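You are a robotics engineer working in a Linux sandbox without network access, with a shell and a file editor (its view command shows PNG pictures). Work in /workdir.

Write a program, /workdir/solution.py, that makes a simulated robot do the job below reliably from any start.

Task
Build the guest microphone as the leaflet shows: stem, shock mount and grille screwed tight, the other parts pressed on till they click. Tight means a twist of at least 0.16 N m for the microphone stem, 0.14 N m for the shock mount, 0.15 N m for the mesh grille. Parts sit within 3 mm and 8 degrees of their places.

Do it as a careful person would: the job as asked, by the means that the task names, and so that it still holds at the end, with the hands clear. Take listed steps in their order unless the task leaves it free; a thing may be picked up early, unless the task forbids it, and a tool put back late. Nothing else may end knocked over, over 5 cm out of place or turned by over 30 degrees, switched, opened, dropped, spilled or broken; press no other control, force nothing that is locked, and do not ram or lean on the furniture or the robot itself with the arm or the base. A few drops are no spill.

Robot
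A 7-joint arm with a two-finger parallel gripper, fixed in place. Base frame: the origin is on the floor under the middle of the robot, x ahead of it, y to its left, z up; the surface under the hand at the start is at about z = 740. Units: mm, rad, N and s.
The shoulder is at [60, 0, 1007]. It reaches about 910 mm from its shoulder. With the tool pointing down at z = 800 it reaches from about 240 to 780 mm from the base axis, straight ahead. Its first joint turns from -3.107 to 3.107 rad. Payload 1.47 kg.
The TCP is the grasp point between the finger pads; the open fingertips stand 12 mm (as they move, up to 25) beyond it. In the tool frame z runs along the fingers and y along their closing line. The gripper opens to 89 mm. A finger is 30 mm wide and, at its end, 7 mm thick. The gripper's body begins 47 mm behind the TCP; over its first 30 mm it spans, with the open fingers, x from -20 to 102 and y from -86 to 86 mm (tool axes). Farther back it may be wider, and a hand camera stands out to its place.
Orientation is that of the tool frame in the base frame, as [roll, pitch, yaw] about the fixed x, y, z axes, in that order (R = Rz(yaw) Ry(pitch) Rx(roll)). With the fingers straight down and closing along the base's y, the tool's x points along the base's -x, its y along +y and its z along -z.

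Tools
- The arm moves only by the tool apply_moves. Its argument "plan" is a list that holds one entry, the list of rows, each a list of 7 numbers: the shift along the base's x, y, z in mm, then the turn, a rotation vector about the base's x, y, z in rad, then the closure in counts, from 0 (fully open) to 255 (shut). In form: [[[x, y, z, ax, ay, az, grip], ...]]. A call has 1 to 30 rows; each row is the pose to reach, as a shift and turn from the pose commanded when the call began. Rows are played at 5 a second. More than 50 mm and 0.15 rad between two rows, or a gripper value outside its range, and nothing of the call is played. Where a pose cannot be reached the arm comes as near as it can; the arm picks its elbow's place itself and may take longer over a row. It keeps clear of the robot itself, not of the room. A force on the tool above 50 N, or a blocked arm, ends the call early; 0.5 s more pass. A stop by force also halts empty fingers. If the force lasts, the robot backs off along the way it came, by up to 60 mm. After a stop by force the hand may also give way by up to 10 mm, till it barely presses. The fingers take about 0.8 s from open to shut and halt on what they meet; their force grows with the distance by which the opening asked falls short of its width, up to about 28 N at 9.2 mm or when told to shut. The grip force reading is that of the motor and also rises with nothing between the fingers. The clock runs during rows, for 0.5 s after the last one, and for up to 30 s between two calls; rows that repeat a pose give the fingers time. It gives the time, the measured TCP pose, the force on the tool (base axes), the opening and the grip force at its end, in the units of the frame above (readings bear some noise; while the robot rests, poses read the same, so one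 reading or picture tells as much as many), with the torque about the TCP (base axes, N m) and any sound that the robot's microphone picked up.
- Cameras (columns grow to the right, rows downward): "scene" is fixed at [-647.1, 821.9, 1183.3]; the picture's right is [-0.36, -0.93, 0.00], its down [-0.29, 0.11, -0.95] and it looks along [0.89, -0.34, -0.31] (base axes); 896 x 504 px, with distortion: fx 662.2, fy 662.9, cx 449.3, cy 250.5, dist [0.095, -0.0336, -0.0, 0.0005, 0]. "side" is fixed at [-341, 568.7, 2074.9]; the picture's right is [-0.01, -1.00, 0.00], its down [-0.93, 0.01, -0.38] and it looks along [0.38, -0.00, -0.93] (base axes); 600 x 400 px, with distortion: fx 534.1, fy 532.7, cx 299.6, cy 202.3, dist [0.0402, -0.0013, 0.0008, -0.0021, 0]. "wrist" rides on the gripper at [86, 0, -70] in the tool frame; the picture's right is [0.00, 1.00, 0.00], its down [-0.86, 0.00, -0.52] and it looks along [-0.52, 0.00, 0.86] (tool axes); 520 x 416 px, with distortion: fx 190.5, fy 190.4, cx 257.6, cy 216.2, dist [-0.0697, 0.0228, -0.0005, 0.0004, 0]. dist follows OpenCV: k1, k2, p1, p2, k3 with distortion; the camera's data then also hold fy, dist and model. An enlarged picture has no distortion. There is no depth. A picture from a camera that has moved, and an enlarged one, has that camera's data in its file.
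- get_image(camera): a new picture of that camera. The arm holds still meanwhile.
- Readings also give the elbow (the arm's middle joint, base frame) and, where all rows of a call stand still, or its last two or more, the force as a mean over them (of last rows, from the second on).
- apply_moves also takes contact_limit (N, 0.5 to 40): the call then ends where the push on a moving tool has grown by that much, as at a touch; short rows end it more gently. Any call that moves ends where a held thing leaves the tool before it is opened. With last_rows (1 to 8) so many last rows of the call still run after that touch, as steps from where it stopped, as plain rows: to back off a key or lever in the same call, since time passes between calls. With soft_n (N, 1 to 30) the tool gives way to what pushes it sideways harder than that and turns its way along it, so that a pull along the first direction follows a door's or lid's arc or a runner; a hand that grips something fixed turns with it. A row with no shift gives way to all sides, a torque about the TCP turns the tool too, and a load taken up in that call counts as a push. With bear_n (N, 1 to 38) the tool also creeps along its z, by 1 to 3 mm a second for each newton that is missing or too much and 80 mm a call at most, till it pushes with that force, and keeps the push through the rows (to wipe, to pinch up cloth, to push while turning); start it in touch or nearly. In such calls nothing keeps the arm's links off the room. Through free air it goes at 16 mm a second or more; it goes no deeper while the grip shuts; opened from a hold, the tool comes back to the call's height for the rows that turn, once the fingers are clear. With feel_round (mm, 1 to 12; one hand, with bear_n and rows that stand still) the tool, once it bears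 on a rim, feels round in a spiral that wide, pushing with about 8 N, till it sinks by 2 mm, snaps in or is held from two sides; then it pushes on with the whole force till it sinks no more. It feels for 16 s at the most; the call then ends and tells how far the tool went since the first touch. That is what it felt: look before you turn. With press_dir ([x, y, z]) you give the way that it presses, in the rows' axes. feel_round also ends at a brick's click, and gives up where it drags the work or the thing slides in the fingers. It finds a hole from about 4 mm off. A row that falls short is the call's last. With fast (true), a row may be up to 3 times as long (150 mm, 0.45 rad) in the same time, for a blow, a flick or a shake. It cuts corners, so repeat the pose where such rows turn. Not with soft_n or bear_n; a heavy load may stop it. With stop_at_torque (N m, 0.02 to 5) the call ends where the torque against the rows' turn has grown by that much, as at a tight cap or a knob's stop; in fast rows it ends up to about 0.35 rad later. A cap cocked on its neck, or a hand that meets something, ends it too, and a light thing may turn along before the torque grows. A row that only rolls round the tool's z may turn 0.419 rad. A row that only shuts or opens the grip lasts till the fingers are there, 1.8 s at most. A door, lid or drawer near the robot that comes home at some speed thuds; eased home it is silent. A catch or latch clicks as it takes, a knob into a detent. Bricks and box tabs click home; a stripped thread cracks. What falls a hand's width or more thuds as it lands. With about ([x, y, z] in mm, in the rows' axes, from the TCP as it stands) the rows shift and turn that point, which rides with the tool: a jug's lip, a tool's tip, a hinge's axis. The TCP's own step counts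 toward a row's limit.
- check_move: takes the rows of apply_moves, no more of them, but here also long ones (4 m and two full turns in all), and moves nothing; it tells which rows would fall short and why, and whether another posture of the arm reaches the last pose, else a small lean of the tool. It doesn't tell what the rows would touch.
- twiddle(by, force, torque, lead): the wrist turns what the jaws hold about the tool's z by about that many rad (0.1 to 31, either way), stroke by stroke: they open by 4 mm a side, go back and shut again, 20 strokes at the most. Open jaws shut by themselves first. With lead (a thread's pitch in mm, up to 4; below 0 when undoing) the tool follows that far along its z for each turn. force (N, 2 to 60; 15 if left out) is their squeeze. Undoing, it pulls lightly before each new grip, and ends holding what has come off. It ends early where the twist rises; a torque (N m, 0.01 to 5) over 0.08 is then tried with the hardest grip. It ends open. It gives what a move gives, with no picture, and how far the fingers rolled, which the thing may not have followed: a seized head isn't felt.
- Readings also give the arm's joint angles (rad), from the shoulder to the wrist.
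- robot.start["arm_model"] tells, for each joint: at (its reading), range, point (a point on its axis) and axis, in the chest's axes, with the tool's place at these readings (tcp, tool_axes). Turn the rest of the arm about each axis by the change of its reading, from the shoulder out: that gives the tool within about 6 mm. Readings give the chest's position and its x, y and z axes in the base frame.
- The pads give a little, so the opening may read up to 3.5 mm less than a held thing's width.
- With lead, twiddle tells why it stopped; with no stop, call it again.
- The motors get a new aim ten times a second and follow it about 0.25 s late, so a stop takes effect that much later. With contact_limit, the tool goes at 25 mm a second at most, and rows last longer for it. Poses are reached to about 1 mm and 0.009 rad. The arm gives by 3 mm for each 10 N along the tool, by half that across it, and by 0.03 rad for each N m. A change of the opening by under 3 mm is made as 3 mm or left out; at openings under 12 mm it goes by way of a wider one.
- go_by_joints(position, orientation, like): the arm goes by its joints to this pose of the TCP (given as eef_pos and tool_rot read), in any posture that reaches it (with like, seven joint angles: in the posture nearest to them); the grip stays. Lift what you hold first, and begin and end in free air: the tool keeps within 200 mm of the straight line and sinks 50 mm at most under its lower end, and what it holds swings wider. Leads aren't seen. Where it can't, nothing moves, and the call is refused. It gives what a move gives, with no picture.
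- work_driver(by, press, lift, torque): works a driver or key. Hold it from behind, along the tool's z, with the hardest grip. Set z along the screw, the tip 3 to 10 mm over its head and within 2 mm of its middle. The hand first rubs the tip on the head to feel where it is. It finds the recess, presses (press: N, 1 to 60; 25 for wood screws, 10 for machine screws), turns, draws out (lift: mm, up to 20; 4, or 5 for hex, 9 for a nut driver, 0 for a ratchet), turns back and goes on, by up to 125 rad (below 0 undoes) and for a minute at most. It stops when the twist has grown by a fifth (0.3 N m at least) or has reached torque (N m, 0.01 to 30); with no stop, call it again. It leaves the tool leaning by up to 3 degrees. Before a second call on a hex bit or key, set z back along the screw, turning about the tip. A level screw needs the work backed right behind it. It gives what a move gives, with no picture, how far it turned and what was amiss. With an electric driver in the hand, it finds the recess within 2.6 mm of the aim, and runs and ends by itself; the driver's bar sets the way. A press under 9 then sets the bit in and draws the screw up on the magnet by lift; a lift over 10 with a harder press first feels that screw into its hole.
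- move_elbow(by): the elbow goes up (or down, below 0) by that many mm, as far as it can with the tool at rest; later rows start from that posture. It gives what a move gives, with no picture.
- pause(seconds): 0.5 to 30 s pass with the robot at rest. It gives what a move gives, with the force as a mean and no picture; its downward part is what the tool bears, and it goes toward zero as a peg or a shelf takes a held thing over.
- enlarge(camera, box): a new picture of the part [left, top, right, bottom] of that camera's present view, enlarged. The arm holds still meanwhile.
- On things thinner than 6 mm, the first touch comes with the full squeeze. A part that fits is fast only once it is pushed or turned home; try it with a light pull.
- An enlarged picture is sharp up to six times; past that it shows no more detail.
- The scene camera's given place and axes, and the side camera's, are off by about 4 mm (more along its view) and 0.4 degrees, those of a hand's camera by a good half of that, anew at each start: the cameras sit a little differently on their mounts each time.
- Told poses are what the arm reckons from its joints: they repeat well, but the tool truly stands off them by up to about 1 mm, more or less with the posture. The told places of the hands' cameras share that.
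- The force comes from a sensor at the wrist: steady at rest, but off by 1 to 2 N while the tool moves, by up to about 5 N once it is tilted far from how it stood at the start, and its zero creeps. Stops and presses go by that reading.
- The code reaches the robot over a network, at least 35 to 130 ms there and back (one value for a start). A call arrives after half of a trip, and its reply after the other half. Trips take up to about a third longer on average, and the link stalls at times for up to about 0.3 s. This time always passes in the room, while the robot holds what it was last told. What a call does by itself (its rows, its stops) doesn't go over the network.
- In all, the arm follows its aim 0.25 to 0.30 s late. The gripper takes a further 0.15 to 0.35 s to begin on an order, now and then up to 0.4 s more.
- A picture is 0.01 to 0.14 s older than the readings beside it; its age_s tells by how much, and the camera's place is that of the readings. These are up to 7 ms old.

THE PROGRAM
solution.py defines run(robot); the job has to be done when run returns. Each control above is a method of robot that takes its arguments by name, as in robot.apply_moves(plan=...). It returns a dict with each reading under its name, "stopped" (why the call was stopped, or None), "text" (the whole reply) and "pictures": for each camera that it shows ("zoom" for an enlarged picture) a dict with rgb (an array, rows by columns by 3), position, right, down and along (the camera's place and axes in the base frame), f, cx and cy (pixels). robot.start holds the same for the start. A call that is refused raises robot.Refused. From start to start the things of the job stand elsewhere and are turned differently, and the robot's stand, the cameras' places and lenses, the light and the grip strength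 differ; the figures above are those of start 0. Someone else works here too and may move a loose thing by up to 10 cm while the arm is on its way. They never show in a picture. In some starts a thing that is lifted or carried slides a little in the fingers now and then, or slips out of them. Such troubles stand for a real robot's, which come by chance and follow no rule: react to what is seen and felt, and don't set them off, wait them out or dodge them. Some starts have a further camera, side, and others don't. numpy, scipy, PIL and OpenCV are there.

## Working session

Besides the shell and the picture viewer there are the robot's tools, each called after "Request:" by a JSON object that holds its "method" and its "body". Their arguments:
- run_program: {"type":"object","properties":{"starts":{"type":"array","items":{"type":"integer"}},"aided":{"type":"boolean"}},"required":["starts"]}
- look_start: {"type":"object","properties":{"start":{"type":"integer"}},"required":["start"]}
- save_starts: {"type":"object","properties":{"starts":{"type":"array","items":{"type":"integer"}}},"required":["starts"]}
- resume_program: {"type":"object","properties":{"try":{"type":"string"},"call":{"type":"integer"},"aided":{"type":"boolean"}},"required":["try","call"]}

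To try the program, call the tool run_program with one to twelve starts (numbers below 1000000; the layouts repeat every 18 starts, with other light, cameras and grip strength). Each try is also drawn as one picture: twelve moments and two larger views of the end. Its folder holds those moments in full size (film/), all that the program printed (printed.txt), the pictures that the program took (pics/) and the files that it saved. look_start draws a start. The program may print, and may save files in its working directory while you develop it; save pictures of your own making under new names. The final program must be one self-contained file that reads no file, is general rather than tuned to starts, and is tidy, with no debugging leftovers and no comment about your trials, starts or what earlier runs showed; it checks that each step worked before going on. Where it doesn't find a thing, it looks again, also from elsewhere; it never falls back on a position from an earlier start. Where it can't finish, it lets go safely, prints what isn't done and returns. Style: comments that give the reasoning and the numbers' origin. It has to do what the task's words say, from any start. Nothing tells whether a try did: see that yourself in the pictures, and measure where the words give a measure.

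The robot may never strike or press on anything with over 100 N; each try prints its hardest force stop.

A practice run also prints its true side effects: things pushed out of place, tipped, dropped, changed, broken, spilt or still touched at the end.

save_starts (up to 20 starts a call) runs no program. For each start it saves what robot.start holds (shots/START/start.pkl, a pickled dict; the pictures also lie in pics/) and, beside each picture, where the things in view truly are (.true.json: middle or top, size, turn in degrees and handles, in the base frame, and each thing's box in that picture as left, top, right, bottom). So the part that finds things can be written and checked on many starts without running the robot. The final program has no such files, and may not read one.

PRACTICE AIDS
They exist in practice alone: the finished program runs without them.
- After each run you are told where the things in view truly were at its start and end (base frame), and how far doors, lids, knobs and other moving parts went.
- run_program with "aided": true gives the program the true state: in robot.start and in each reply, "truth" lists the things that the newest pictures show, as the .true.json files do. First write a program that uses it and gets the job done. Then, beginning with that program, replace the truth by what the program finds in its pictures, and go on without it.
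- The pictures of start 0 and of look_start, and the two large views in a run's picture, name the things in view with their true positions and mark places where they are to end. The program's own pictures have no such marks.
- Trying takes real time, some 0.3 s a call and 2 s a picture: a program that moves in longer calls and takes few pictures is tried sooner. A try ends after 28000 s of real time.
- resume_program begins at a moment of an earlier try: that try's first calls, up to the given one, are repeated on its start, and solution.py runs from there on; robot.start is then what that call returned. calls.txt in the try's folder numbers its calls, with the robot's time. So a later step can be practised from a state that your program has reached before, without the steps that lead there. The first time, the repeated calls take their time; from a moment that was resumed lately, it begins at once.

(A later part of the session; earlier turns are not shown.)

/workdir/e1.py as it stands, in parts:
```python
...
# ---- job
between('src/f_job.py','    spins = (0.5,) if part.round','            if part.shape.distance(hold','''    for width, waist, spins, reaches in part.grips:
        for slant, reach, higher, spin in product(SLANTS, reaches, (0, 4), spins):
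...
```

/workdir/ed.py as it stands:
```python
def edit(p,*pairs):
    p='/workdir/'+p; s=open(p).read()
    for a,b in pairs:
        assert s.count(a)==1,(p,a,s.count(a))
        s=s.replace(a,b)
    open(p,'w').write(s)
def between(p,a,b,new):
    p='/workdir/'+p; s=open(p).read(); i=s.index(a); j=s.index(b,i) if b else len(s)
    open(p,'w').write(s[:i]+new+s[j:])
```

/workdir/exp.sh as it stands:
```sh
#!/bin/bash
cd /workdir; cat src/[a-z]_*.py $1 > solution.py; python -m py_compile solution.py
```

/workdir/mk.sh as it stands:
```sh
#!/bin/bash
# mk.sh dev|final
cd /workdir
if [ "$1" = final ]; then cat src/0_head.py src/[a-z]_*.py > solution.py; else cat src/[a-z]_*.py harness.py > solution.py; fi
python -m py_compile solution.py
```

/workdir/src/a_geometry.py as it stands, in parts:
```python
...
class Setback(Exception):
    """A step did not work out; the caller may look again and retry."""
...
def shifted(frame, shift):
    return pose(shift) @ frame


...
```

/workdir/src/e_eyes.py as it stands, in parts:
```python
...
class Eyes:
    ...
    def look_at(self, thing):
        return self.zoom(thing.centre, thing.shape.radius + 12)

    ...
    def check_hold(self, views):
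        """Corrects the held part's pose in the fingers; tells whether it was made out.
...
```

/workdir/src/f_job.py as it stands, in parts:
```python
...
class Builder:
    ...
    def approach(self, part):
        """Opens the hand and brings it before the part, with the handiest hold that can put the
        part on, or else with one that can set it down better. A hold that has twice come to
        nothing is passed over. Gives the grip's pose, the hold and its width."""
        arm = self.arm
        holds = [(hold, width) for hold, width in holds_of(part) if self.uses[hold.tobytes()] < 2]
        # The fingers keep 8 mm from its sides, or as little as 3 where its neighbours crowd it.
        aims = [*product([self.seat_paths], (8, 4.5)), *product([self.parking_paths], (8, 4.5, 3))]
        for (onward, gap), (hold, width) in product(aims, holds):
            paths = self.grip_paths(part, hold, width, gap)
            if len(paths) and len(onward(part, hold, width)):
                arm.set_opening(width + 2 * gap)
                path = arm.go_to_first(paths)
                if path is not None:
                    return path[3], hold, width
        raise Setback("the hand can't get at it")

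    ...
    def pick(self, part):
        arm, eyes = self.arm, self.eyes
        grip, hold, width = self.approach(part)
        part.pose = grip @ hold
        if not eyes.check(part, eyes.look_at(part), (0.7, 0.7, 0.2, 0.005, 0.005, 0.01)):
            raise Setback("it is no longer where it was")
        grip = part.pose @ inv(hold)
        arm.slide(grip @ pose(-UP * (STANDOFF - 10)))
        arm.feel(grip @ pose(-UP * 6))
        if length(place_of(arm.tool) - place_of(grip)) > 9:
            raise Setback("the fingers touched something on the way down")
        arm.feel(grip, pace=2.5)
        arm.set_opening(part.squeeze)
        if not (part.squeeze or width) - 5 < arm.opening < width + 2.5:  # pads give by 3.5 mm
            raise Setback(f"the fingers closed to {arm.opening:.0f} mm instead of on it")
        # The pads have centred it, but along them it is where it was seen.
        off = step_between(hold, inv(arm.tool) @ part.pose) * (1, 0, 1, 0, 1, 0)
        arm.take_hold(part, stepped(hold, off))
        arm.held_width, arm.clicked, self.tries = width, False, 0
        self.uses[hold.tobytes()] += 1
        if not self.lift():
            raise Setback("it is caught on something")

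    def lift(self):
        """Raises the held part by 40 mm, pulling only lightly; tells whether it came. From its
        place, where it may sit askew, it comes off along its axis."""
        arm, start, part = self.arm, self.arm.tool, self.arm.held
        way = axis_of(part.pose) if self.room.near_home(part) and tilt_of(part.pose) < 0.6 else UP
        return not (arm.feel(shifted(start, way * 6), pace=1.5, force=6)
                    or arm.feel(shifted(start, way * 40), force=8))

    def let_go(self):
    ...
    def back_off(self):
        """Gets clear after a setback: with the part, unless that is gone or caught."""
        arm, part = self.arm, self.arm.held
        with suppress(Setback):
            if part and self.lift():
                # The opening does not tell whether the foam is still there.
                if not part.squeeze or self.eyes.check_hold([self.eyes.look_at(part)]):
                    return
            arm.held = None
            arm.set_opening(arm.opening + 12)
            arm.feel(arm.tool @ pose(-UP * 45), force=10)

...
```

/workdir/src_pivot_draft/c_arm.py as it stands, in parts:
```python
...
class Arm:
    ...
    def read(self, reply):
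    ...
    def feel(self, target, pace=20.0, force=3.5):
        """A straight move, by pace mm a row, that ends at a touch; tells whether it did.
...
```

```bash
cd /workdir; cat lg.sh; cat t18.py; python t18.py 40 2>&1 | tail -30; grep -n "#46[0-9] \|#47[0-9] " runs/040_start67/log.txt | cut -c1-260
```

```text
#!/bin/bash
# lg.sh run start-pattern nlines [occurrence]
awk -v p="$2" -v n="$3" -v o="${4:-1}" '$0~p{c++; if(c==o) f=1} f{print; if(++k>=n) exit}' /workdir/runs/$1/log.txt | sed -E 's/ q=\[[^]]*\]//; s/ +/ /g; s/; the commanded.*//; s/the force on the tool changed by as much as was asked/TOUCH/; s/\[ /[/g; s/\. / /g; s/-0 /0 /g; s/microphone //g' | cut -c1-${W:-190}
import re,glob,numpy as np
np.set_printoptions(precision=1,suppress=True,linewidth=200)
def vec(s): return np.array([float(x) for x in re.split(r'[ ,]+',s.strip()) if x])
import sys
for f in sorted(glob.glob('runs/0[2-9]*/log.txt')):
    if int(f[5:8])<int(sys.argv[1]): continue
    L=open(f).read().split('\n')
    try:
        i=max(k for k,l in enumerate(L) if l.startswith('screw mesh grille')); j=next(k for k,l in enumerate(L) if k>i and l.startswith('insert foam'))
    except (ValueError,StopIteration): continue
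    e=next(k for k in range(i,j) if L[k].startswith('advance foam'))
    rows=[l for l in L[i:e] if re.search(r' w=4[0-4]\.',l)]
    axis=np.median([vec(re.search(r'-> \[(.*?)\]',l)[1]) for l in rows],0)[:2]
    c=[l for l in L[i:e] if 'check True' in l and 'grille' in l][-1]
    cc=vec(re.search(r'c=\[(.*?)\]',c)[1])[:2]; tr=cc-vec(re.search(r'err=\[(.*?)\]',c)[1])[:2]
    k=next(k for k in range(j,len(L)) if L[k].startswith(('press','SETBACK')))
    holds=[l for l in L[j:k] if l.startswith('  hold')]
    if not holds: continue
    h=holds[-1]; ferr=vec(re.search(r'err=\[(.*?)\]',h)[1]); 
    m=re.search(r'tool err \[(.*?)\]',h); terr=vec(m[1]) if m else None
    g=[l for l in L[j:k] if 'check' in l and 'grille' in l]
    if not g: continue
    g=g[-1]; gc=vec(re.search(r'c=\[(.*?)\]',g)[1])[:2]; gtr=gc-vec(re.search(r'err=\[(.*?)\]',g)[1])[:2]
    touch=[l for l in L[j:k] if "'contact_limit': 2.5" in l]
    if not touch: continue
    t=vec(re.search(r'-> \[(.*?)\]',touch[-1])[1]); F=vec(re.search(r'F=\[(.*?)\]',touch[-1])[1])
    T=[l for l in L[j:k+8] if 'TRUTH foam' in l]
    o=re.search(r'\[(.*?)\] -> \[(.*?)\] tilt (\d+)',T[0]) if T else None
    print(f[5:-8].ljust(13),'axis-true',axis-tr,'conf-true',cc-tr,'moved',gtr-tr,'used-true',gc-gtr,'ferr',ferr[:2],'tool',terr,'tcp-axis',t[:2]-axis,'z',t[2], 'off',vec(o[1])[:2]-gtr if o else None,'->',(vec(o[2])[2],o[3]) if o else None)
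040_start66   axis-true [-0.3 -0.6] conf-true [-0.5  1.2] moved [0. 0.] used-true [-0.1  1.1] ferr [0.9 1.4] tool [ 1.3 -1.   0.1] tcp-axis [0.2 0.8] z 1017.7 off [-1.  0.] -> (np.float64(955.0), '0')
040_start67   axis-true [ 0.9 -0.9] conf-true [ 0.7 -0.6] moved [0. 0.] used-true [-1.5 -2.8] ferr [ 0.6 -1.2] tool [-0.7  1.2  2.7] tcp-axis [-2.8 -2.1] z 1022.8 off [-2. -2.] -> (np.float64(786.0), '126')
040_start68   axis-true [-0.1 -0.2] conf-true [0.9 0.8] moved [0. 0.] used-true [0.9 0.6] ferr [0.7 1.5] tool [ 1.6 -0.6  1.5] tcp-axis [0.9 0.6] z 1018.1 off [ 0. -1.] -> (np.float64(981.0), '7')
040_start69   axis-true [0.1 0.2] conf-true [ 0.4 -0.1] moved [0. 0.] used-true [ 0.2 -0.1] ferr [-0.3  0.3] tool [ 0.3 -0.2  1.6] tcp-axis [ 0.3 -0.6] z 1017.0 off [ 1. -1.] -> (np.float64(955.0), '0')
040_start70   axis-true [0.4 0.3] conf-true [0.3 2.2] moved [0. 0.] used-true [0.2 2.1] ferr [-0.4  1.5] tool [ 1.5 -0.4  2. ] tcp-axis [-0.4  1.8] z 1016.2 off [0. 1.] -> (np.float64(955.0), '0')
040_start71   axis-true [-0.2  0. ] conf-true [-0.7  0.2] moved [0. 0.] used-true [-2.6 -1.9] ferr [0.1 1. ] tool [ 0.7 -0.7  2.5] tcp-axis [-1.9 -2.5] z 1016.6 off [-2. -3.] -> (np.float64(987.0), '20')
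040_start72   axis-true [-0.5  0.4] conf-true [-0.3  0.9] moved [0. 0.] used-true [-0.1  0.6] ferr [0.4 1. ] tool [1.  0.4 1.7] tcp-axis [ 0.5 -0.5] z 1016.5 off [0. 0.] -> (np.float64(973.0), '2')
041_start73   axis-true [0.4 0.5] conf-true [1.3 1. ] moved [0. 0.] used-true [1.3 1.3] ferr [ 0.7 -0.1] tool [0.6 0.3 2.3] tcp-axis [0.9 0.3] z 1022.4 off [1. 1.] -> (np.float64(955.0), '0')
041_start74   axis-true [-0.3 -0.2] conf-true [0.3 0.7] moved [0. 0.] used-true [0.4 1.4] ferr [0.4 1.7] tool [1.4 1.  0.8] tcp-axis [0.9 1.4] z 1017.8 off [1. 0.] -> (np.float64(985.0), '10')
041_start75   axis-true [ 0.1 -0.6] conf-true [-0.7 -0.1] moved [0. 0.] used-true [-0.4 -1.3] ferr [-0.4 -0.7] tool [0.5 0.6 1.4] tcp-axis [ 0.5 -0.6] z 1018.2 off [ 0. -1.] -> (np.float64(955.0), '0')
041_start76   axis-true [0.5 0.7] conf-true [-0.9  0.3] moved [0. 0.] used-true [-0.7 -0.3] ferr [-0.5 -0.4] tool [-0.3 -0.4  1.3] tcp-axis [-0.3  0.9] z 1022.0 off [ 0. -1.] -> (np.float64(955.0), '0')
041_start77   axis-true [-0.1  0.5] conf-true [-0.1  1.7] moved [0. 0.] used-true [-0.5  2.7] ferr [-0.6  1.4] tool [ 1.5 -0.1  0.1] tcp-axis [-0.4  3.2] z 1018.5 off [1. 1.] -> (np.float64(986.0), '10')
041_start78   axis-true [0.8 0.5] conf-true [1.3 1.7] moved [0. 0.] used-true [0.5 2.6] ferr [0.4 2. ] tool [1.7 1.1 0.5] tcp-axis [-0.8  2.4] z 1018.3 off [0. 1.] -> (np.float64(955.0), '0')
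495:  #461 t=773.6 n=12 [-223.82   78.72  228.95    0.17   -0.12    0.4   111.74]  -> [222.6, 504.2, 1065.5] w=48.8 F=[0.2, 0.0, -0.4] Mz=-0.02 q=[ 0.85  0.2   0.46  1.53 -0.09  1.43  0.38]  
501:  #465 t=775.7 n=3 [ -2.2   -1.62 -27.9    0.01  -0.    -0.   111.74]  -> [220.4, 501.9, 1037.3] w=48.8 F=[0.0, -0.1, -0.7] Mz=-0.01 q=[ 0.84  0.17  0.46  1.65 -0.08  1.33  0.38]  
506:  #468 t=777.5 n=3 [  0.02   0.55  -8.63  -0.     0.    -0.   111.74]  -> [220.9, 502.8, 1028.9] w=48.8 F=[-0.3, -0.3, -0.3] Mz=-0.01 q=[ 0.84  0.18  0.46  1.66 -0.09  1.32  0.38]  
507:  #469 t=778.8 n=3 [ -0.48  -0.35  -0.23   0.    -0.    -0.   111.74]  -> [220.9, 502.8, 1029.0] w=48.8 F=[0.0, -0.5, -0.4] Mz=-0.01 q=[ 0.84  0.18  0.46  1.66 -0.09  1.32  0.38]  
508:  #470 t=781.2 n=18 [ -0.48  -0.35 -17.33   0.    -0.    -0.   111.74] {'contact_limit': 2.5} -> [220.1, 502.0, 1022.8] w=48.8 F=[0.0, -0.2, 0.7] Mz=0.0 q=[ 0.84  0.18  0.46  1.68 -0.09  1.3   0.38]  stopped in row 9: the force on the tool changed by as mu
510:  #471 t=782.7 n=1 [ 0.    0.    0.    0.    0.    0.   60.17]  -> [220.1, 502.0, 1022.8] w=67.6 F=[0.1, -0.2, 0.1] Mz=0.0 q=[ 0.84  0.18  0.46  1.68 -0.09  1.3   0.38] thud 
512:  #472 t=784.1 n=4 [-0.12 -0.09 70.    0.    0.    0.   60.17]  -> [219.6, 502.3, 1092.4] w=67.6 F=[-0.1, -0.1, -0.1] Mz=-0.01 q=[ 0.85  0.2   0.47  1.46 -0.09  1.5   0.38]  
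515:  #473 t=785.8 n=1 [  0.   0.   0.   0.   0.   0. 255.]  -> [219.7, 502.4, 1092.4] w=0.0 F=[-0.2, -0.2, -0.4] Mz=0.0 q=[ 0.85  0.2   0.47  1.46 -0.09  1.5   0.38]  
516:  #475 t=787.4 n=4 [  0.83  -0.21 -13.64  -0.     0.    -0.16 255.  ]  -> [220.6, 501.7, 1079.3] w=0.0 F=[-0.4, 0.1, 0.0] Mz=0.0 q=[ 0.86  0.19  0.46  1.51 -0.09  1.46  0.53]  
521:  #477 t=788.8 n=1 [  0.     0.     0.     0.     0.     0.   220.62]  -> [220.6, 501.7, 1079.4] w=12.0 F=[-0.1, -0.1, 0.2] Mz=0.0 q=[ 0.86  0.19  0.46  1.51 -0.09  1.46  0.53]  
522:  #478 t=791.3 n=3 [ -0.05   0.05  45.     0.     0.     0.   220.62] {'contact_limit': 10} -> [220.3, 502.1, 1124.4] w=12.0 F=[-0.2, -0.3, 0.0] Mz=-0.01 q=[ 0.88  0.23  0.46  1.33 -0.1   1.61  0.54]  
```

```bash
cd /workdir; cat x3.py; grep -n "#37[5-9] \|#38[0-9] " runs/040_start71/log.txt | cut -c1-260
```

```text
def _run(robot):
    robot.apply_moves(plan=[[[0,-20,0,0,0,0,255],[0,-20,-35,0,0,0,255],[0,-20,-70,0,0,0,255],[0,-20,-70,0,0,0,255],[0,-10,-70,0,0,0,255],[0,0,-70,0,0,0,255],[0,10,-70,0,0,0,255],[0,10,-30,0,0,0,255],[0,0,0,0,0,0,255]]])
    p=robot.pause(seconds=3)
    r=robot.get_image(camera='wrist'); robot.start={**robot.start,**p,**r}
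    print([ (t['centre'],t['tilt'],t['yaw']) for t in r['truth'] if t['name']=='pop screen'])
    b=Builder(robot); room,eyes=b.room,b.eyes
    room.board.pose=pose((244,428,740),UP*np.radians(-45))
    room.built=room.parts[:6]; room.place_foot(pose((278,452.8,746),UP*np.radians(-49.5)))
    room.holder.pose=pose((110,632.5,746),UP*np.radians(-45))
    eyes.find_board()
    eyes.correction=pose((-0.21,-0.42,-1.83),(-7.65e-3,4.68e-3,-1.39e-3))
    try:
        for _ in range(3):
            try:
                if b.advance(room.parts[6]): print('done'); break
            except Setback as s: print(s); b.back_off()
    except Setback as s: print('Stopped',s)
    b.retire()
407:  #378 t=588.6 n=3 [ -1.89  -2.85 -33.29  -0.     0.    -0.01 111.74]  -> [288.4, 503.6, 1031.7] w=50.4 F=[0.2, -0.5, 0.0] Mz=0.0 q=[ 1.06  0.26  0.1   1.54 -0.04  1.35  0.41]  
412:  #381 t=590.3 n=3 [  0.47   0.01  -8.85   0.     0.01  -0.   111.74]  -> [289.4, 503.3, 1022.1] w=50.4 F=[0.4, 0.0, 0.3] Mz=0.0 q=[ 1.05  0.25  0.1   1.57 -0.03  1.31  0.4 ]  
413:  #382 t=591.5 n=3 [ -0.53   0.31   0.75  -0.    -0.    -0.   111.74]  -> [288.7, 504.1, 1023.7] w=50.4 F=[0.3, -0.5, -0.1] Mz=0.0 q=[ 1.05  0.26  0.1   1.55 -0.02  1.33  0.4 ]  
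414:  #383 t=593.6 n=18 [  0.17  -0.49 -17.85   0.    -0.01  -0.   111.74] {'contact_limit': 2.5} -> [288.9, 503.5, 1016.6] w=50.4 F=[0.0, -0.9, 2.8] Mz=0.0 q=[ 1.06  0.26  0.1   1.58 -0.04  1.3   0.41]  stopped in row 9: the held thing left the tool; the comm
416:  #384 t=595.0 n=1 [ 0.    0.    0.    0.    0.    0.   60.17]  -> [289.1, 503.4, 1016.4] w=67.7 F=[0.2, -0.3, 0.3] Mz=0.0 q=[ 1.06  0.26  0.11  1.58 -0.04  1.3   0.41]  
417:  #385 t=596.4 n=4 [-0.77 -0.1  70.    0.    0.    0.   60.17]  -> [288.4, 503.6, 1086.5] w=67.7 F=[-0.3, -0.4, -0.2] Mz=-0.01 q=[ 1.06  0.27  0.12  1.36 -0.04  1.51  0.41]  
420:  #386 t=598.2 n=1 [  0.   0.   0.   0.   0.   0. 255.]  -> [288.5, 503.5, 1085.9] w=0.0 F=[0.3, -0.4, -0.2] Mz=0.0 q=[ 1.06  0.27  0.12  1.36 -0.04  1.51  0.41]  
421:  #388 t=599.6 n=3 [ -0.07   0.58  -7.14  -0.     0.01   0.03 255.  ]  -> [287.6, 504.3, 1079.1] w=0.0 F=[0.0, -0.3, 0.2] Mz=0.0 q=[ 1.05  0.28  0.12  1.37 -0.04  1.5   0.39]  
```

```bash
cd /workdir; cat > x4.py <<'EOF'

def run(robot):
    def show(tag,r):
        t=[(t['centre'],t['tilt']) for t in r.get('truth') or [] if t['name']=='foam cover']
        print(tag,r['eef_pos'],r['gripper_width'],r['gripper_force'],r['force'],r.get('heard'),(r['stopped'] or '')[:60],t)
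    c=lambda o:255*(1-o/89)
    show('start',robot.start)
    for o in (54,):
        show(o,robot.apply_moves(plan=[[[0,0,0,0,0,0,c(o)]]]))
        show('down',robot.apply_moves(plan=[[[0,0,-k,0,0,0,c(o)] for k in range(1,11)]],contact_limit=2.5))
    for o in (57,):
        show(o,robot.apply_moves(plan=[[[0,0,0,0,0,0,c(o)]]]))
        show('down',robot.apply_moves(plan=[[[0,0,-k,0,0,0,c(o)] for k in range(1,11)]],contact_limit=2.5))
    for o in (60,68):
        show(o,robot.apply_moves(plan=[[[0,0,0,0,0,0,c(o)]]]))
    show('up',robot.apply_moves(plan=[[[0,0,k,0,0,0,c(o)] for k in (30,60)]]))
EOF
./exp.sh x4.py
```

```text
(no output)
```

Request:
{"method": "resume_program", "body": {"try": "040_start67", "call": 470, "aided": true}}

```text
start 67: the program ran to its end; ended at 790 s after 7 calls; force stops 0; side effects: none; picture: runs/042_start67/film.png
truly, at the start (base frame, mm): microphone stem middle [78.0, 511.0, 759.0], turned 78.0 degrees; shock mount middle [125.0, 675.0, 768.0], turned -60.0 degrees; microphone body middle [305.0, 390.0, 767.0], turned -25.0 degrees; microphone capsule middle [303.0, 465.0, 757.0], turned -47.0 degrees; mesh grille middle [233.0, 235.0, 767.0], turned 120.0 degrees; foam cover middle [441.0, 424.0, 774.0], turned -128.0 degrees; pop screen middle [39.0, 704.0, 857.0], turned -45.0 degrees; microphone foot middle [202.0, 527.0, 763.0], turned -45.0 degrees; green work board middle [173.0, 499.0, 751.0], turned -45.0 degrees
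truly, at the end (base frame, mm): microphone stem middle [222.0, 505.0, 799.0], turned 10.0 degrees; shock mount middle [222.0, 505.0, 846.0], turned -57.0 degrees; microphone body middle [222.0, 505.0, 890.0], turned -6.0 degrees; microphone capsule middle [222.0, 505.0, 940.0], turned -50.0 degrees; mesh grille middle [222.0, 505.0, 945.0], turned 113.0 degrees; foam cover middle [218.0, 499.0, 986.0], turned -108.0 degrees; pop screen middle [39.0, 703.0, 857.0], turned -45.0 degrees; microphone foot middle [203.0, 525.0, 763.0], turned -47.0 degrees; green work board middle [173.0, 498.0, 751.0], turned -45.0 degrees; guest microphone leaflet middle [380.0, 784.0, 873.0], turned -57.0 degrees
start [220.2, 502.1, 1022.9] 48.8 1.4 [0.0, -0.2, 0.7] None stopped in row 9: the force on the tool changed by as much a [([220.0, 503.0, 997.0], 1)]
54 [220.2, 502.1, 1022.8] 54.0 0.9 [0.2, -0.2, 0.0] None  [([219.0, 502.0, 994.0], 6)]
down [220.5, 502.3, 1020.9] 54.0 0.9 [0.1, -0.7, -0.2] None stopped in row 5: the force on the tool changed by as much a [([219.0, 502.0, 993.0], 6)]
57 [220.5, 502.4, 1022.1] 56.8 0.0 [0.0, -0.3, -0.1] None  [([217.0, 499.0, 987.0], 15)]
down [221.1, 501.9, 1020.3] 57.2 0.7 [0.6, -1.2, 0.4] None stopped in row 4: the force on the tool changed by as much a [([218.0, 499.0, 986.0], 16)]
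60 [220.0, 502.6, 1020.2] 60.0 0.1 [-0.1, -0.4, -0.3] None  [([218.0, 499.0, 986.0], 15)]
68 [219.7, 502.6, 1020.5] 68.0 0.1 [-0.2, -0.1, -0.1] None  [([218.0, 499.0, 986.0], 15)]
up [219.6, 502.0, 1080.0] 68.0 0.0 [0.0, -0.1, -0.8] None  [([218.0, 499.0, 986.0], 15)]
```

```bash
cd /workdir; cat > x4.py <<'EOF'

def run(robot):
    def show(tag,r):
        t=[(t['centre'],t['tilt']) for t in r.get('truth') or [] if t['name']=='foam cover']
        print(tag,r['eef_pos'],r['gripper_width'],r['gripper_force'],r['force'],r.get('heard'),(r['stopped'] or '')[:60],t)
    c=lambda o:255*(1-o/89)
    show('start',robot.start)
    o=56
    show(o,robot.apply_moves(plan=[[[0,0,0,0,0,0,c(o)]]]))
    a=np.arange(1,17)*np.pi/4
    show('circle',robot.apply_moves(plan=[[[4*np.cos(k),4*np.sin(k),0,0,0,0,c(o)] for k in a]+[[0,0,0,0,0,0,c(o)]]]))
    for o in (68,):
        show(o,robot.apply_moves(plan=[[[0,0,0,0,0,0,c(o)]]]))
    show('up',robot.apply_moves(plan=[[[0,0,k,0,0,0,c(o)] for k in (30,60)]]))
EOF
./exp.sh x4.py
```

```text
(no output)
```

Request:
{"method": "resume_program", "body": {"try": "040_start67", "call": 470, "aided": true}}

```text
start 67: the program ran to its end; ended at 789 s after 4 calls; force stops 0; side effects: none; picture: runs/043_start67/film.png
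truly, at the start (base frame, mm): microphone stem middle [78.0, 511.0, 759.0], turned 78.0 degrees; shock mount middle [125.0, 675.0, 768.0], turned -60.0 degrees; microphone body middle [305.0, 390.0, 767.0], turned -25.0 degrees; microphone capsule middle [303.0, 465.0, 757.0], turned -47.0 degrees; mesh grille middle [233.0, 235.0, 767.0], turned 120.0 degrees; foam cover middle [441.0, 424.0, 774.0], turned -128.0 degrees; pop screen middle [39.0, 704.0, 857.0], turned -45.0 degrees; microphone foot middle [202.0, 527.0, 763.0], turned -45.0 degrees; green work board middle [173.0, 499.0, 751.0], turned -45.0 degrees
truly, at the end (base frame, mm): microphone stem middle [222.0, 505.0, 799.0], turned 10.0 degrees; shock mount middle [222.0, 505.0, 846.0], turned -57.0 degrees; microphone body middle [222.0, 505.0, 890.0], turned -6.0 degrees; mesh grille middle [222.0, 505.0, 945.0], turned 113.0 degrees; foam cover middle [222.0, 505.0, 955.0], turned -102.0 degrees; pop screen middle [39.0, 703.0, 857.0], turned -45.0 degrees; microphone foot middle [203.0, 525.0, 763.0], turned -47.0 degrees; green work board middle [173.0, 498.0, 751.0], turned -45.0 degrees; guest microphone leaflet middle [380.0, 784.0, 873.0], turned -57.0 degrees
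start [220.2, 502.1, 1022.9] 48.8 1.4 [0.0, -0.2, 0.7] None stopped in row 9: the force on the tool changed by as much a [([220.0, 503.0, 997.0], 1)]
56 [220.2, 502.1, 1022.8] 56.0 0.6 [0.2, -0.2, 0.0] None  [([219.0, 502.0, 992.0], 7)]
circle [220.2, 502.5, 1022.5] 55.6 0.1 [0.2, -0.6, -0.1] None  [([222.0, 505.0, 955.0], 0)]
68 [220.3, 502.5, 1022.5] 67.6 0.1 [-0.1, -0.2, -0.3] None  [([222.0, 505.0, 955.0], 0)]
up [220.3, 502.1, 1082.9] 67.6 0.0 [-0.3, -0.2, -0.2] None  [([222.0, 505.0, 955.0], 0)]
```

```bash
cd /workdir; cat > x4.py <<'EOF'

def run(robot):
    last=[robot.start]
    def show(tag,r):
        last[0]=r
        t=[(t['centre'],t['tilt']) for t in r.get('truth') or [] if t['name']=='foam cover']
        print(tag,r['eef_pos'],r['gripper_width'],r['gripper_force'],r['force'],r.get('heard'),(r['stopped'] or '')[:60],t)
    c=lambda o:255*(1-o/89)
    show('start',robot.start)
    o=56
    show(o,robot.apply_moves(plan=[[[0,0,0,0,0,0,c(o)]]]))
    a=np.arange(1,17)*np.pi/4
    show('circle',robot.apply_moves(plan=[[[4*np.cos(k),4*np.sin(k),0,0,0,0,c(o)] for k in a]+[[0,0,0,0,0,0,c(o)]]]))
    for o in (68,):
        show(o,robot.apply_moves(plan=[[[0,0,0,0,0,0,c(o)]]]))
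    show('up',robot.apply_moves(plan=[[[0,0,k,0,0,0,c(o)] for k in (30,60)]]))
EOF
./exp.sh x4.py
```

```text
(no output)
```

Request:
{"method": "resume_program", "body": {"try": "040_start71", "call": 383, "aided": true}}

```text
start 71: the program ran to its end; ended at 601 s after 4 calls; force stops 0; side effects: none; picture: runs/044_start71/film.png
truly, at the start (base frame, mm): microphone stem middle [70.0, 604.0, 759.0], turned -150.0 degrees; shock mount middle [221.0, 721.0, 766.0], turned -68.0 degrees; microphone body middle [176.0, 434.0, 767.0], turned 119.0 degrees; microphone capsule middle [404.0, 509.0, 757.0], turned 112.0 degrees; mesh grille middle [433.0, 392.0, 769.0], turned -39.0 degrees; foam cover middle [414.0, 203.0, 769.0], turned -58.0 degrees; pop screen middle [110.0, 704.0, 857.0], turned -45.0 degrees
truly, at the end (base frame, mm): microphone stem middle [291.0, 506.0, 799.0], turned -11.0 degrees; shock mount middle [291.0, 506.0, 846.0], turned -50.0 degrees; microphone body middle [291.0, 506.0, 890.0], turned -38.0 degrees; microphone capsule middle [291.0, 506.0, 940.0], turned 130.0 degrees; mesh grille middle [291.0, 506.0, 945.0], turned -9.0 degrees; foam cover middle [289.0, 504.0, 982.0], turned -20.0 degrees; pop screen middle [109.0, 704.0, 857.0], turned -45.0 degrees; microphone foot middle [271.0, 526.0, 763.0], turned -46.0 degrees; green work board middle [244.0, 498.0, 751.0], turned -45.0 degrees; guest microphone leaflet middle [534.0, 706.0, 873.0], turned -30.0 degrees
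start [288.9, 503.6, 1016.5] 50.4 2.9 [0.0, -0.9, 2.8] None stopped in row 9: the held thing left the tool; the commande [([289.0, 503.0, 996.0], 3)]
56 [289.1, 503.5, 1016.2] 56.0 1.5 [0.3, -0.4, 0.1] None  [([288.0, 502.0, 993.0], 6)]
circle [289.8, 503.8, 1016.5] 56.0 0.6 [0.9, -0.4, 1.4] None  [([289.0, 503.0, 987.0], 6)]
68 [289.3, 503.6, 1016.1] 68.0 0.1 [-0.1, -0.3, 0.0] None  [([289.0, 504.0, 982.0], 7)]
up [288.6, 503.6, 1075.7] 68.0 0.0 [0.0, -0.3, -0.3] None  [([289.0, 504.0, 982.0], 7)]
```

```bash
cd /workdir; cat > x4.py <<'EOF'

def run(robot):
    last=[robot.start]
    def show(tag,r):
        last[0]=r
        t=[(t['centre'],t['tilt']) for t in r.get('truth') or [] if t['name']=='foam cover']
        print(tag,r['eef_pos'],r['gripper_width'],r['gripper_force'],r['force'],r.get('heard'),(r['stopped'] or '')[:60],t)
    c=lambda o:255*(1-o/89)
    show('start',robot.start)
    for o in (57.5,):
        show(o,robot.apply_moves(plan=[[[0,0,0,0,0,0,c(o)]]]))
        a=np.arange(1,17)*np.pi/4
        show('circle',robot.apply_moves(plan=[[[4*np.cos(k),4*np.sin(k),0,0,0,0,c(o)] for k in a]+[[0,0,0,0,0,0,c(o)]]]))
    for o in (68,):
        show(o,robot.apply_moves(plan=[[[0,0,0,0,0,0,c(o)]]]))
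    show('up',robot.apply_moves(plan=[[[0,0,k,0,0,0,c(o)] for k in (30,60)]]))
EOF
./exp.sh x4.py
```

```text
(no output)
```

Request:
{"method": "resume_program", "body": {"try": "040_start71", "call": 383, "aided": true}}

```text
start 71: the program ran to its end; ended at 601 s after 4 calls; force stops 0; side effects: none; picture: runs/045_start71/film.png
truly, at the start (base frame, mm): microphone stem middle [70.0, 604.0, 759.0], turned -150.0 degrees; shock mount middle [221.0, 721.0, 766.0], turned -68.0 degrees; microphone body middle [176.0, 434.0, 767.0], turned 119.0 degrees; microphone capsule middle [404.0, 509.0, 757.0], turned 112.0 degrees; mesh grille middle [433.0, 392.0, 769.0], turned -39.0 degrees; foam cover middle [414.0, 203.0, 769.0], turned -58.0 degrees; pop screen middle [110.0, 704.0, 857.0], turned -45.0 degrees
truly, at the end (base frame, mm): microphone stem middle [291.0, 506.0, 799.0], turned -11.0 degrees; shock mount middle [291.0, 506.0, 846.0], turned -50.0 degrees; microphone body middle [291.0, 506.0, 890.0], turned -38.0 degrees; mesh grille middle [291.0, 506.0, 945.0], turned -9.0 degrees; foam cover middle [284.0, 498.0, 986.0], turned -26.0 degrees; pop screen middle [109.0, 704.0, 857.0], turned -45.0 degrees; microphone foot middle [271.0, 526.0, 763.0], turned -46.0 degrees; green work board middle [244.0, 498.0, 751.0], turned -45.0 degrees; guest microphone leaflet middle [534.0, 706.0, 873.0], turned -30.0 degrees
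start [288.9, 503.6, 1016.5] 50.4 2.9 [0.0, -0.9, 2.8] None stopped in row 9: the held thing left the tool; the commande [([289.0, 503.0, 996.0], 3)]
57.5 [289.1, 503.5, 1016.2] 57.6 0.1 [0.3, -0.4, 0.1] None  [([283.0, 498.0, 988.0], 21)]
circle [289.7, 503.2, 1016.4] 57.6 0.1 [0.9, -0.2, 0.5] None  [([284.0, 498.0, 986.0], 19)]
68 [289.0, 503.8, 1016.4] 67.7 0.0 [-0.1, -0.4, 0.1] None  [([284.0, 498.0, 986.0], 19)]
up [288.4, 503.4, 1075.9] 67.7 0.1 [-0.1, -0.5, -0.4] None  [([284.0, 498.0, 986.0], 19)]
```

Request:
{"method": "resume_program", "body": {"try": "040_start67", "call": 470, "aided": true}}

```text
start 67: the program ran to its end; ended at 789 s after 4 calls; force stops 0; side effects: none; picture: runs/046_start67/film.png
truly, at the start (base frame, mm): microphone stem middle [78.0, 511.0, 759.0], turned 78.0 degrees; shock mount middle [125.0, 675.0, 768.0], turned -60.0 degrees; microphone body middle [305.0, 390.0, 767.0], turned -25.0 degrees; microphone capsule middle [303.0, 465.0, 757.0], turned -47.0 degrees; mesh grille middle [233.0, 235.0, 767.0], turned 120.0 degrees; foam cover middle [441.0, 424.0, 774.0], turned -128.0 degrees; pop screen middle [39.0, 704.0, 857.0], turned -45.0 degrees; microphone foot middle [202.0, 527.0, 763.0], turned -45.0 degrees; green work board middle [173.0, 499.0, 751.0], turned -45.0 degrees
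truly, at the end (base frame, mm): microphone stem middle [222.0, 505.0, 799.0], turned 10.0 degrees; shock mount middle [222.0, 505.0, 846.0], turned -57.0 degrees; microphone body middle [222.0, 505.0, 890.0], turned -6.0 degrees; mesh grille middle [222.0, 505.0, 945.0], turned 113.0 degrees; foam cover middle [218.0, 498.0, 986.0], turned -107.0 degrees; pop screen middle [39.0, 703.0, 857.0], turned -45.0 degrees; microphone foot middle [203.0, 525.0, 763.0], turned -47.0 degrees; green work board middle [173.0, 498.0, 751.0], turned -45.0 degrees; guest microphone leaflet middle [380.0, 784.0, 873.0], turned -57.0 degrees
start [220.2, 502.1, 1022.9] 48.8 1.4 [0.0, -0.2, 0.7] None stopped in row 9: the force on the tool changed by as much a [([220.0, 503.0, 997.0], 1)]
57.5 [220.2, 502.1, 1022.8] 57.6 0.0 [0.2, -0.2, 0.1] None  [([216.0, 498.0, 988.0], 19)]
circle [220.4, 502.1, 1022.8] 57.6 0.1 [0.2, -0.7, -0.2] None  [([218.0, 498.0, 986.0], 16)]
68 [220.4, 502.1, 1022.8] 67.6 0.1 [-0.1, -0.1, -0.4] None  [([218.0, 498.0, 986.0], 16)]
up [220.3, 502.2, 1081.8] 67.6 0.0 [0.0, -0.2, -0.6] None  [([218.0, 498.0, 986.0], 16)]
```

```bash
cd /workdir; cat > x4.py <<'EOF'

def run(robot):
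    last=[robot.start]; foam=[None]; tl=[0]
    c=lambda o:255*(1-o/89)
    def mv(rows,o,**k):
        r=robot.apply_moves(plan=[[[*map(float,x),0,0,0,c(o)] for x in rows]],**k); last[0]=r
        for t in r.get('truth') or []:
            if t['name']=='foam cover': foam[0]=np.array(t['centre']); tl[0]=t['tilt']
        return r
    def to(p,o,n=3,**k):
        d=np.array(p)-last[0]['eef_pos']; return mv([d*(i+1)/n for i in range(n)],o,**k)
    mv([[0,0,0]],50)
    axis=np.array([291,506.])
    for i in range(8):
        a=i*np.pi/4*3; off=3.5*np.array([np.cos(a),np.sin(a)])
        for _ in range(2): to(np.array(last[0]['eef_pos'])+np.r_[axis+off,1003]-foam[0],50)
        s=f'{i} before {foam[0]-np.r_[axis,0]} {tl[0]}'
        mv([[0,0,-k] for k in range(1,18)],50,contact_limit=2.5)
        s+=f' touch {foam[0]-np.r_[axis,0]} {tl[0]}'
        o=OPEN
        mv([[0,0,0]],o)
        b=np.arange(1,25)*np.pi/4
        r=mv([[4*np.cos(k),4*np.sin(k),-SINK*k/b[-1]] for k in b]+[[0,0,-SINK]],o)
        s+=f' circled {foam[0]-np.r_[axis,0]} {tl[0]} F {r["force"]}'
        mv([[0,0,0]],68)
        print(s,'free',foam[0]-np.r_[axis,0],tl[0])
        if foam[0][2]<900 or tl[0]>12: break
        to(foam[0]+[0,0,24],68); mv([[0,0,0]],50); to(np.array(last[0]['eef_pos'])+[0,0,1003-foam[0][2]],50,10)
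OPEN,SINK=55,8
EOF
./exp.sh x4.py
```

```text
(no output)
```

Request:
{"method": "resume_program", "body": {"try": "040_start71", "call": 382, "aided": true}}

```text
start 71: the program ran to its end; ended at 663 s after 34 calls; force stops 0; side effects: none; picture: runs/047_start71/film.png
truly, at the start (base frame, mm): microphone stem middle [70.0, 604.0, 759.0], turned -150.0 degrees; shock mount middle [221.0, 721.0, 766.0], turned -68.0 degrees; microphone body middle [176.0, 434.0, 767.0], turned 119.0 degrees; microphone capsule middle [404.0, 509.0, 757.0], turned 112.0 degrees; mesh grille middle [433.0, 392.0, 769.0], turned -39.0 degrees; foam cover middle [414.0, 203.0, 769.0], turned -58.0 degrees; pop screen middle [110.0, 704.0, 857.0], turned -45.0 degrees
truly, at the end (base frame, mm): microphone stem middle [291.0, 506.0, 799.0], turned -11.0 degrees; shock mount middle [291.0, 506.0, 846.0], turned -50.0 degrees; microphone body middle [168.0, 656.0, 775.0], turned -3.0 degrees; microphone capsule middle [201.0, 619.0, 785.0], turned 125.0 degrees; mesh grille middle [204.0, 615.0, 786.0], turned 28.0 degrees; foam cover middle [209.0, 609.0, 788.0], turned 0.0 degrees; pop screen middle [109.0, 704.0, 857.0], turned -45.0 degrees; microphone foot middle [271.0, 526.0, 763.0], turned -46.0 degrees; green work board middle [244.0, 498.0, 751.0], turned -45.0 degrees; guest microphone leaflet middle [534.0, 706.0, 873.0], turned -30.0 degrees
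0 before [   4.    0. 1003.] 1 touch [  4.   0. 996.] 3 circled [  4.   1. 981.] 9 F [-1.3, 0.3, 1.8] free [  0.   0. 955.] 0
1 before [  0.   0. 956.] 0 touch [  0.   0. 956.] 0 circled [  0.   0. 956.] 0 F [0.3, -0.5, -0.2] free [  0.   0. 956.] 0
2 before [  0.   0. 956.] 0 touch [  0.   0. 956.] 0 circled [  0.   0. 956.] 0 F [0.2, -0.7, 0.0] free [  0.   0. 956.] 0
3 before [  3.   1. 998.] 15 touch [-82. 103. 788.] 79 circled [-82. 103. 788.] 79 F [0.2, -0.3, -0.6] free [-82. 103. 788.] 79
```

```bash
cd /workdir; cat > x4.py <<'EOF'

def run(robot):
    last=[robot.start]; foam=[None]; tl=[0]
    c=lambda o:255*(1-o/89)
    def mv(rows,o,**k):
        r=robot.apply_moves(plan=[[[*map(float,x),0,0,0,c(o)] for x in rows]],**k); last[0]=r
        for t in r.get('truth') or []:
            if t['name']=='foam cover': foam[0]=np.array(t['centre']); tl[0]=t['tilt']
        return r
    def to(p,o,n=3,**k):
        d=np.array(p)-last[0]['eef_pos']; return mv([d*(i+1)/n for i in range(n)],o,**k)
    mv([[0,0,0]],50)
    axis=np.array([291,506.])
    import os
    try: i=len(os.listdir('/workdir/runs'))
    except Exception as e: print(e); i=int(np.random.default_rng().integers(8))
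    a=i*np.pi/4*3; off=3.5*np.array([np.cos(a),np.sin(a)])
    for _ in range(2): to(np.array(last[0]['eef_pos'])+np.r_[axis+off,1003]-foam[0],50)
    s=f'{i} before {foam[0]-np.r_[axis,0]} {tl[0]}'
    mv([[0,0,-k] for k in range(1,18)],50,contact_limit=2.5)
    s+=f' touch {foam[0]-np.r_[axis,0]} {tl[0]}'
    o=OPEN
    mv([[0,0,0]],o)
    b=np.arange(1,25)*np.pi/4
    r=mv([[4*np.cos(k),4*np.sin(k),-SINK*k/b[-1]] for k in b]+[[0,0,-SINK]],o)
    s+=f' circled {foam[0]-np.r_[axis,0]} {tl[0]} F {r["force"]}'
    mv([[0,0,0]],68)
    print(s,'free',foam[0]-np.r_[axis,0],tl[0])
OPEN,SINK=55,8
EOF
./exp.sh x4.py
```

```text
(no output)
```

Request:
{"method": "resume_program", "body": {"try": "040_start71", "call": 382, "aided": true}}

```text
start 71: the program ran to its end; ended at 606 s after 7 calls; force stops 0; side effects: none; picture: runs/048_start71/film.png
truly, at the start (base frame, mm): microphone stem middle [70.0, 604.0, 759.0], turned -150.0 degrees; shock mount middle [221.0, 721.0, 766.0], turned -68.0 degrees; microphone body middle [176.0, 434.0, 767.0], turned 119.0 degrees; microphone capsule middle [404.0, 509.0, 757.0], turned 112.0 degrees; mesh grille middle [433.0, 392.0, 769.0], turned -39.0 degrees; foam cover middle [414.0, 203.0, 769.0], turned -58.0 degrees; pop screen middle [110.0, 704.0, 857.0], turned -45.0 degrees
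truly, at the end (base frame, mm): microphone stem middle [291.0, 506.0, 799.0], turned -11.0 degrees; shock mount middle [291.0, 506.0, 846.0], turned -50.0 degrees; microphone body middle [291.0, 506.0, 890.0], turned -38.0 degrees; mesh grille middle [291.0, 506.0, 945.0], turned -9.0 degrees; foam cover middle [304.0, 518.0, 984.0], turned -28.0 degrees; pop screen middle [109.0, 704.0, 857.0], turned -45.0 degrees; microphone foot middle [271.0, 526.0, 763.0], turned -46.0 degrees; green work board middle [244.0, 498.0, 751.0], turned -45.0 degrees; guest microphone leaflet middle [534.0, 706.0, 873.0], turned -30.0 degrees
99 before [   2.    2. 1004.] 1 touch [  3.   3. 996.] 3 circled [ 12.  11. 987.] 31 F [-0.8, 0.3, 1.5] free [ 13.  12. 984.] 33
```

Request:
{"method": "resume_program", "body": {"try": "040_start71", "call": 382, "aided": true}}

```text
start 71: the program ran to its end; ended at 606 s after 7 calls; force stops 0; side effects: none; picture: runs/049_start71/film.png
truly, at the start (base frame, mm): microphone stem middle [70.0, 604.0, 759.0], turned -150.0 degrees; shock mount middle [221.0, 721.0, 766.0], turned -68.0 degrees; microphone body middle [176.0, 434.0, 767.0], turned 119.0 degrees; microphone capsule middle [404.0, 509.0, 757.0], turned 112.0 degrees; mesh grille middle [433.0, 392.0, 769.0], turned -39.0 degrees; foam cover middle [414.0, 203.0, 769.0], turned -58.0 degrees; pop screen middle [110.0, 704.0, 857.0], turned -45.0 degrees
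truly, at the end (base frame, mm): microphone stem middle [291.0, 506.0, 799.0], turned -11.0 degrees; shock mount middle [291.0, 506.0, 846.0], turned -50.0 degrees; microphone body middle [291.0, 506.0, 890.0], turned -38.0 degrees; mesh grille middle [291.0, 506.0, 945.0], turned -9.0 degrees; foam cover middle [291.0, 506.0, 955.0], turned -30.0 degrees; pop screen middle [109.0, 704.0, 857.0], turned -45.0 degrees; microphone foot middle [271.0, 526.0, 763.0], turned -46.0 degrees; green work board middle [244.0, 498.0, 751.0], turned -45.0 degrees; guest microphone leaflet middle [534.0, 706.0, 873.0], turned -30.0 degrees
100 before [  -4.    0. 1002.] 1 touch [ -4.  -1. 996.] 3 circled [  0.   0. 955.] 0 F [-0.1, -0.2, -0.1] free [  0.   0. 955.] 0
```

Request:
{"method": "resume_program", "body": {"try": "040_start71", "call": 382, "aided": true}}

```text
start 71: the program ran to its end; ended at 607 s after 7 calls; force stops 0; side effects: none; picture: runs/050_start71/film.png
truly, at the start (base frame, mm): microphone stem middle [70.0, 604.0, 759.0], turned -150.0 degrees; shock mount middle [221.0, 721.0, 766.0], turned -68.0 degrees; microphone body middle [176.0, 434.0, 767.0], turned 119.0 degrees; microphone capsule middle [404.0, 509.0, 757.0], turned 112.0 degrees; mesh grille middle [433.0, 392.0, 769.0], turned -39.0 degrees; foam cover middle [414.0, 203.0, 769.0], turned -58.0 degrees; pop screen middle [110.0, 704.0, 857.0], turned -45.0 degrees
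truly, at the end (base frame, mm): microphone stem middle [291.0, 505.0, 799.0], turned -11.0 degrees; shock mount middle [291.0, 505.0, 846.0], turned -51.0 degrees; microphone body middle [291.0, 505.0, 890.0], turned -38.0 degrees; mesh grille middle [291.0, 505.0, 945.0], turned -9.0 degrees; foam cover middle [290.0, 506.0, 955.0], turned -35.0 degrees; pop screen middle [109.0, 704.0, 857.0], turned -45.0 degrees; microphone foot middle [271.0, 526.0, 763.0], turned -46.0 degrees; green work board middle [244.0, 498.0, 751.0], turned -45.0 degrees; guest microphone leaflet middle [534.0, 706.0, 873.0], turned -30.0 degrees
101 before [   2.   -2. 1002.] 1 touch [  2.  -2. 996.] 3 circled [  0.  -2. 985.] 3 F [0.0, -0.2, 0.0] free [ -1.   0. 955.] 0
```

```bash
cd /workdir; python - <<'EOF'
s=open('x4.py').read()
s=s.replace("a=i*np.pi/4*3; off=3.5*np.array([np.cos(a),np.sin(a)])","off=np.array([(2.5,2.5),(-2.5,2.5),(0,0),(0,3.5)][(i-102)%4])").replace("OPEN,SINK=55,8","OPEN,SINK=56,0")
open('x4.py','w').write(s)
EOF
./exp.sh x4.py
```

```text
(no output)
```

Request:
{"method": "resume_program", "body": {"try": "040_start71", "call": 382, "aided": true}}

```text
start 71: the program ran to its end; ended at 606 s after 7 calls; force stops 0; side effects: none; picture: runs/051_start71/film.png
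truly, at the start (base frame, mm): microphone stem middle [70.0, 604.0, 759.0], turned -150.0 degrees; shock mount middle [221.0, 721.0, 766.0], turned -68.0 degrees; microphone body middle [176.0, 434.0, 767.0], turned 119.0 degrees; microphone capsule middle [404.0, 509.0, 757.0], turned 112.0 degrees; mesh grille middle [433.0, 392.0, 769.0], turned -39.0 degrees; foam cover middle [414.0, 203.0, 769.0], turned -58.0 degrees; pop screen middle [110.0, 704.0, 857.0], turned -45.0 degrees
truly, at the end (base frame, mm): microphone stem middle [291.0, 506.0, 799.0], turned -11.0 degrees; shock mount middle [291.0, 506.0, 846.0], turned -50.0 degrees; microphone body middle [291.0, 506.0, 890.0], turned -38.0 degrees; mesh grille middle [291.0, 506.0, 945.0], turned -9.0 degrees; foam cover middle [432.0, 603.0, 769.0], turned -56.0 degrees; pop screen middle [109.0, 704.0, 857.0], turned -45.0 degrees; microphone foot middle [271.0, 526.0, 763.0], turned -46.0 degrees; green work board middle [244.0, 498.0, 751.0], turned -45.0 degrees; guest microphone leaflet middle [534.0, 706.0, 873.0], turned -30.0 degrees
102 before [   2.    2. 1004.] 1 touch [  3.   3. 996.] 3 circled [141.  97. 769.] 90 F [-0.1, -0.5, 0.2] free [141.  97. 769.] 90
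```

Request:
{"method": "resume_program", "body": {"try": "040_start71", "call": 382, "aided": true}}

```text
start 71: the program ran to its end; ended at 606 s after 7 calls; force stops 0; side effects: none; picture: runs/052_start71/film.png
truly, at the start (base frame, mm): microphone stem middle [70.0, 604.0, 759.0], turned -150.0 degrees; shock mount middle [221.0, 721.0, 766.0], turned -68.0 degrees; microphone body middle [176.0, 434.0, 767.0], turned 119.0 degrees; microphone capsule middle [404.0, 509.0, 757.0], turned 112.0 degrees; mesh grille middle [433.0, 392.0, 769.0], turned -39.0 degrees; foam cover middle [414.0, 203.0, 769.0], turned -58.0 degrees; pop screen middle [110.0, 704.0, 857.0], turned -45.0 degrees
truly, at the end (base frame, mm): microphone stem middle [291.0, 506.0, 799.0], turned -11.0 degrees; shock mount middle [291.0, 506.0, 846.0], turned -50.0 degrees; microphone body middle [291.0, 506.0, 890.0], turned -38.0 degrees; mesh grille middle [291.0, 506.0, 945.0], turned -9.0 degrees; foam cover middle [291.0, 506.0, 955.0], turned -19.0 degrees; pop screen middle [109.0, 704.0, 857.0], turned -45.0 degrees; microphone foot middle [271.0, 526.0, 763.0], turned -46.0 degrees; green work board middle [244.0, 498.0, 751.0], turned -45.0 degrees; guest microphone leaflet middle [534.0, 706.0, 873.0], turned -30.0 degrees
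103 before [  -3.    3. 1003.] 1 touch [ -2.   3. 996.] 3 circled [ -1.   1. 982.] 1 F [2.4, -2.4, 0.2] free [  0.   0. 955.] 0
```

Request:
{"method": "resume_program", "body": {"try": "040_start71", "call": 382, "aided": true}}

```text
start 71: the program ran to its end; ended at 606 s after 7 calls; force stops 0; side effects: none; picture: runs/053_start71/film.png
truly, at the start (base frame, mm): microphone stem middle [70.0, 604.0, 759.0], turned -150.0 degrees; shock mount middle [221.0, 721.0, 766.0], turned -68.0 degrees; microphone body middle [176.0, 434.0, 767.0], turned 119.0 degrees; microphone capsule middle [404.0, 509.0, 757.0], turned 112.0 degrees; mesh grille middle [433.0, 392.0, 769.0], turned -39.0 degrees; foam cover middle [414.0, 203.0, 769.0], turned -58.0 degrees; pop screen middle [110.0, 704.0, 857.0], turned -45.0 degrees
truly, at the end (base frame, mm): microphone stem middle [291.0, 506.0, 799.0], turned -11.0 degrees; shock mount middle [291.0, 506.0, 846.0], turned -50.0 degrees; microphone body middle [291.0, 506.0, 890.0], turned -38.0 degrees; mesh grille middle [291.0, 506.0, 945.0], turned -9.0 degrees; foam cover middle [291.0, 506.0, 955.0], turned -17.0 degrees; pop screen middle [109.0, 704.0, 857.0], turned -45.0 degrees; microphone foot middle [271.0, 526.0, 763.0], turned -46.0 degrees; green work board middle [244.0, 498.0, 751.0], turned -45.0 degrees; guest microphone leaflet middle [534.0, 706.0, 873.0], turned -30.0 degrees
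104 before [   0.    0. 1004.] 1 touch [  0.   0. 996.] 0 circled [  0.   0. 955.] 0 F [0.2, -0.2, 0.1] free [  0.   0. 955.] 0
```

Request:
{"method": "resume_program", "body": {"try": "040_start71", "call": 382, "aided": true}}

```text
start 71: the program ran to its end; ended at 606 s after 7 calls; force stops 0; side effects: none; picture: runs/054_start71/film.png
truly, at the start (base frame, mm): microphone stem middle [70.0, 604.0, 759.0], turned -150.0 degrees; shock mount middle [221.0, 721.0, 766.0], turned -68.0 degrees; microphone body middle [176.0, 434.0, 767.0], turned 119.0 degrees; microphone capsule middle [404.0, 509.0, 757.0], turned 112.0 degrees; mesh grille middle [433.0, 392.0, 769.0], turned -39.0 degrees; foam cover middle [414.0, 203.0, 769.0], turned -58.0 degrees; pop screen middle [110.0, 704.0, 857.0], turned -45.0 degrees
truly, at the end (base frame, mm): microphone stem middle [291.0, 506.0, 799.0], turned -11.0 degrees; shock mount middle [291.0, 506.0, 846.0], turned -50.0 degrees; microphone body middle [291.0, 506.0, 890.0], turned -38.0 degrees; mesh grille middle [291.0, 506.0, 945.0], turned -9.0 degrees; foam cover middle [292.0, 508.0, 982.0], turned -20.0 degrees; pop screen middle [109.0, 704.0, 857.0], turned -45.0 degrees; microphone foot middle [271.0, 526.0, 763.0], turned -46.0 degrees; green work board middle [244.0, 498.0, 751.0], turned -45.0 degrees; guest microphone leaflet middle [534.0, 706.0, 873.0], turned -30.0 degrees
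105 before [   0.    4. 1003.] 1 touch [  0.   4. 997.] 2 circled [  1.   3. 984.] 8 F [1.5, -1.8, 0.8] free [  1.   2. 982.] 7
```

```bash
cd /workdir; cp -r src src_bak7; python - <<'EOF'
from ed import *
edit('src/f_job.py',
('''        return not (arm.feel(shifted(start, way * 6), pace=1.5, force=6)
                    or arm.feel(shifted(start, way * 40), force=8))
''','''        if (arm.feel(shifted(start, way * 6), pace=1.5, force=6)
                or arm.feel(shifted(start, way * 40), force=8)):
            return False
        # The opening tells whether a hard part is still there, but not whether the foam is.
        return not part.squeeze or self.eyes.check_hold([self.eyes.look_at(part)])
'''),
('''raise Setback("it is caught on something")''','''raise Setback("it did not come up with the fingers")'''),
('''        arm, part = self.arm, self.arm.held
        with suppress(Setback):
            if part and self.lift():
                # The opening does not tell whether the foam is still there.
                if not part.squeeze or self.eyes.check_hold([self.eyes.look_at(part)]):
                    return
''','''        arm = self.arm
        with suppress(Setback):
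            if arm.held and self.lift():
                return
'''))
EOF
./mk.sh dev
```

```text
(no output)
```

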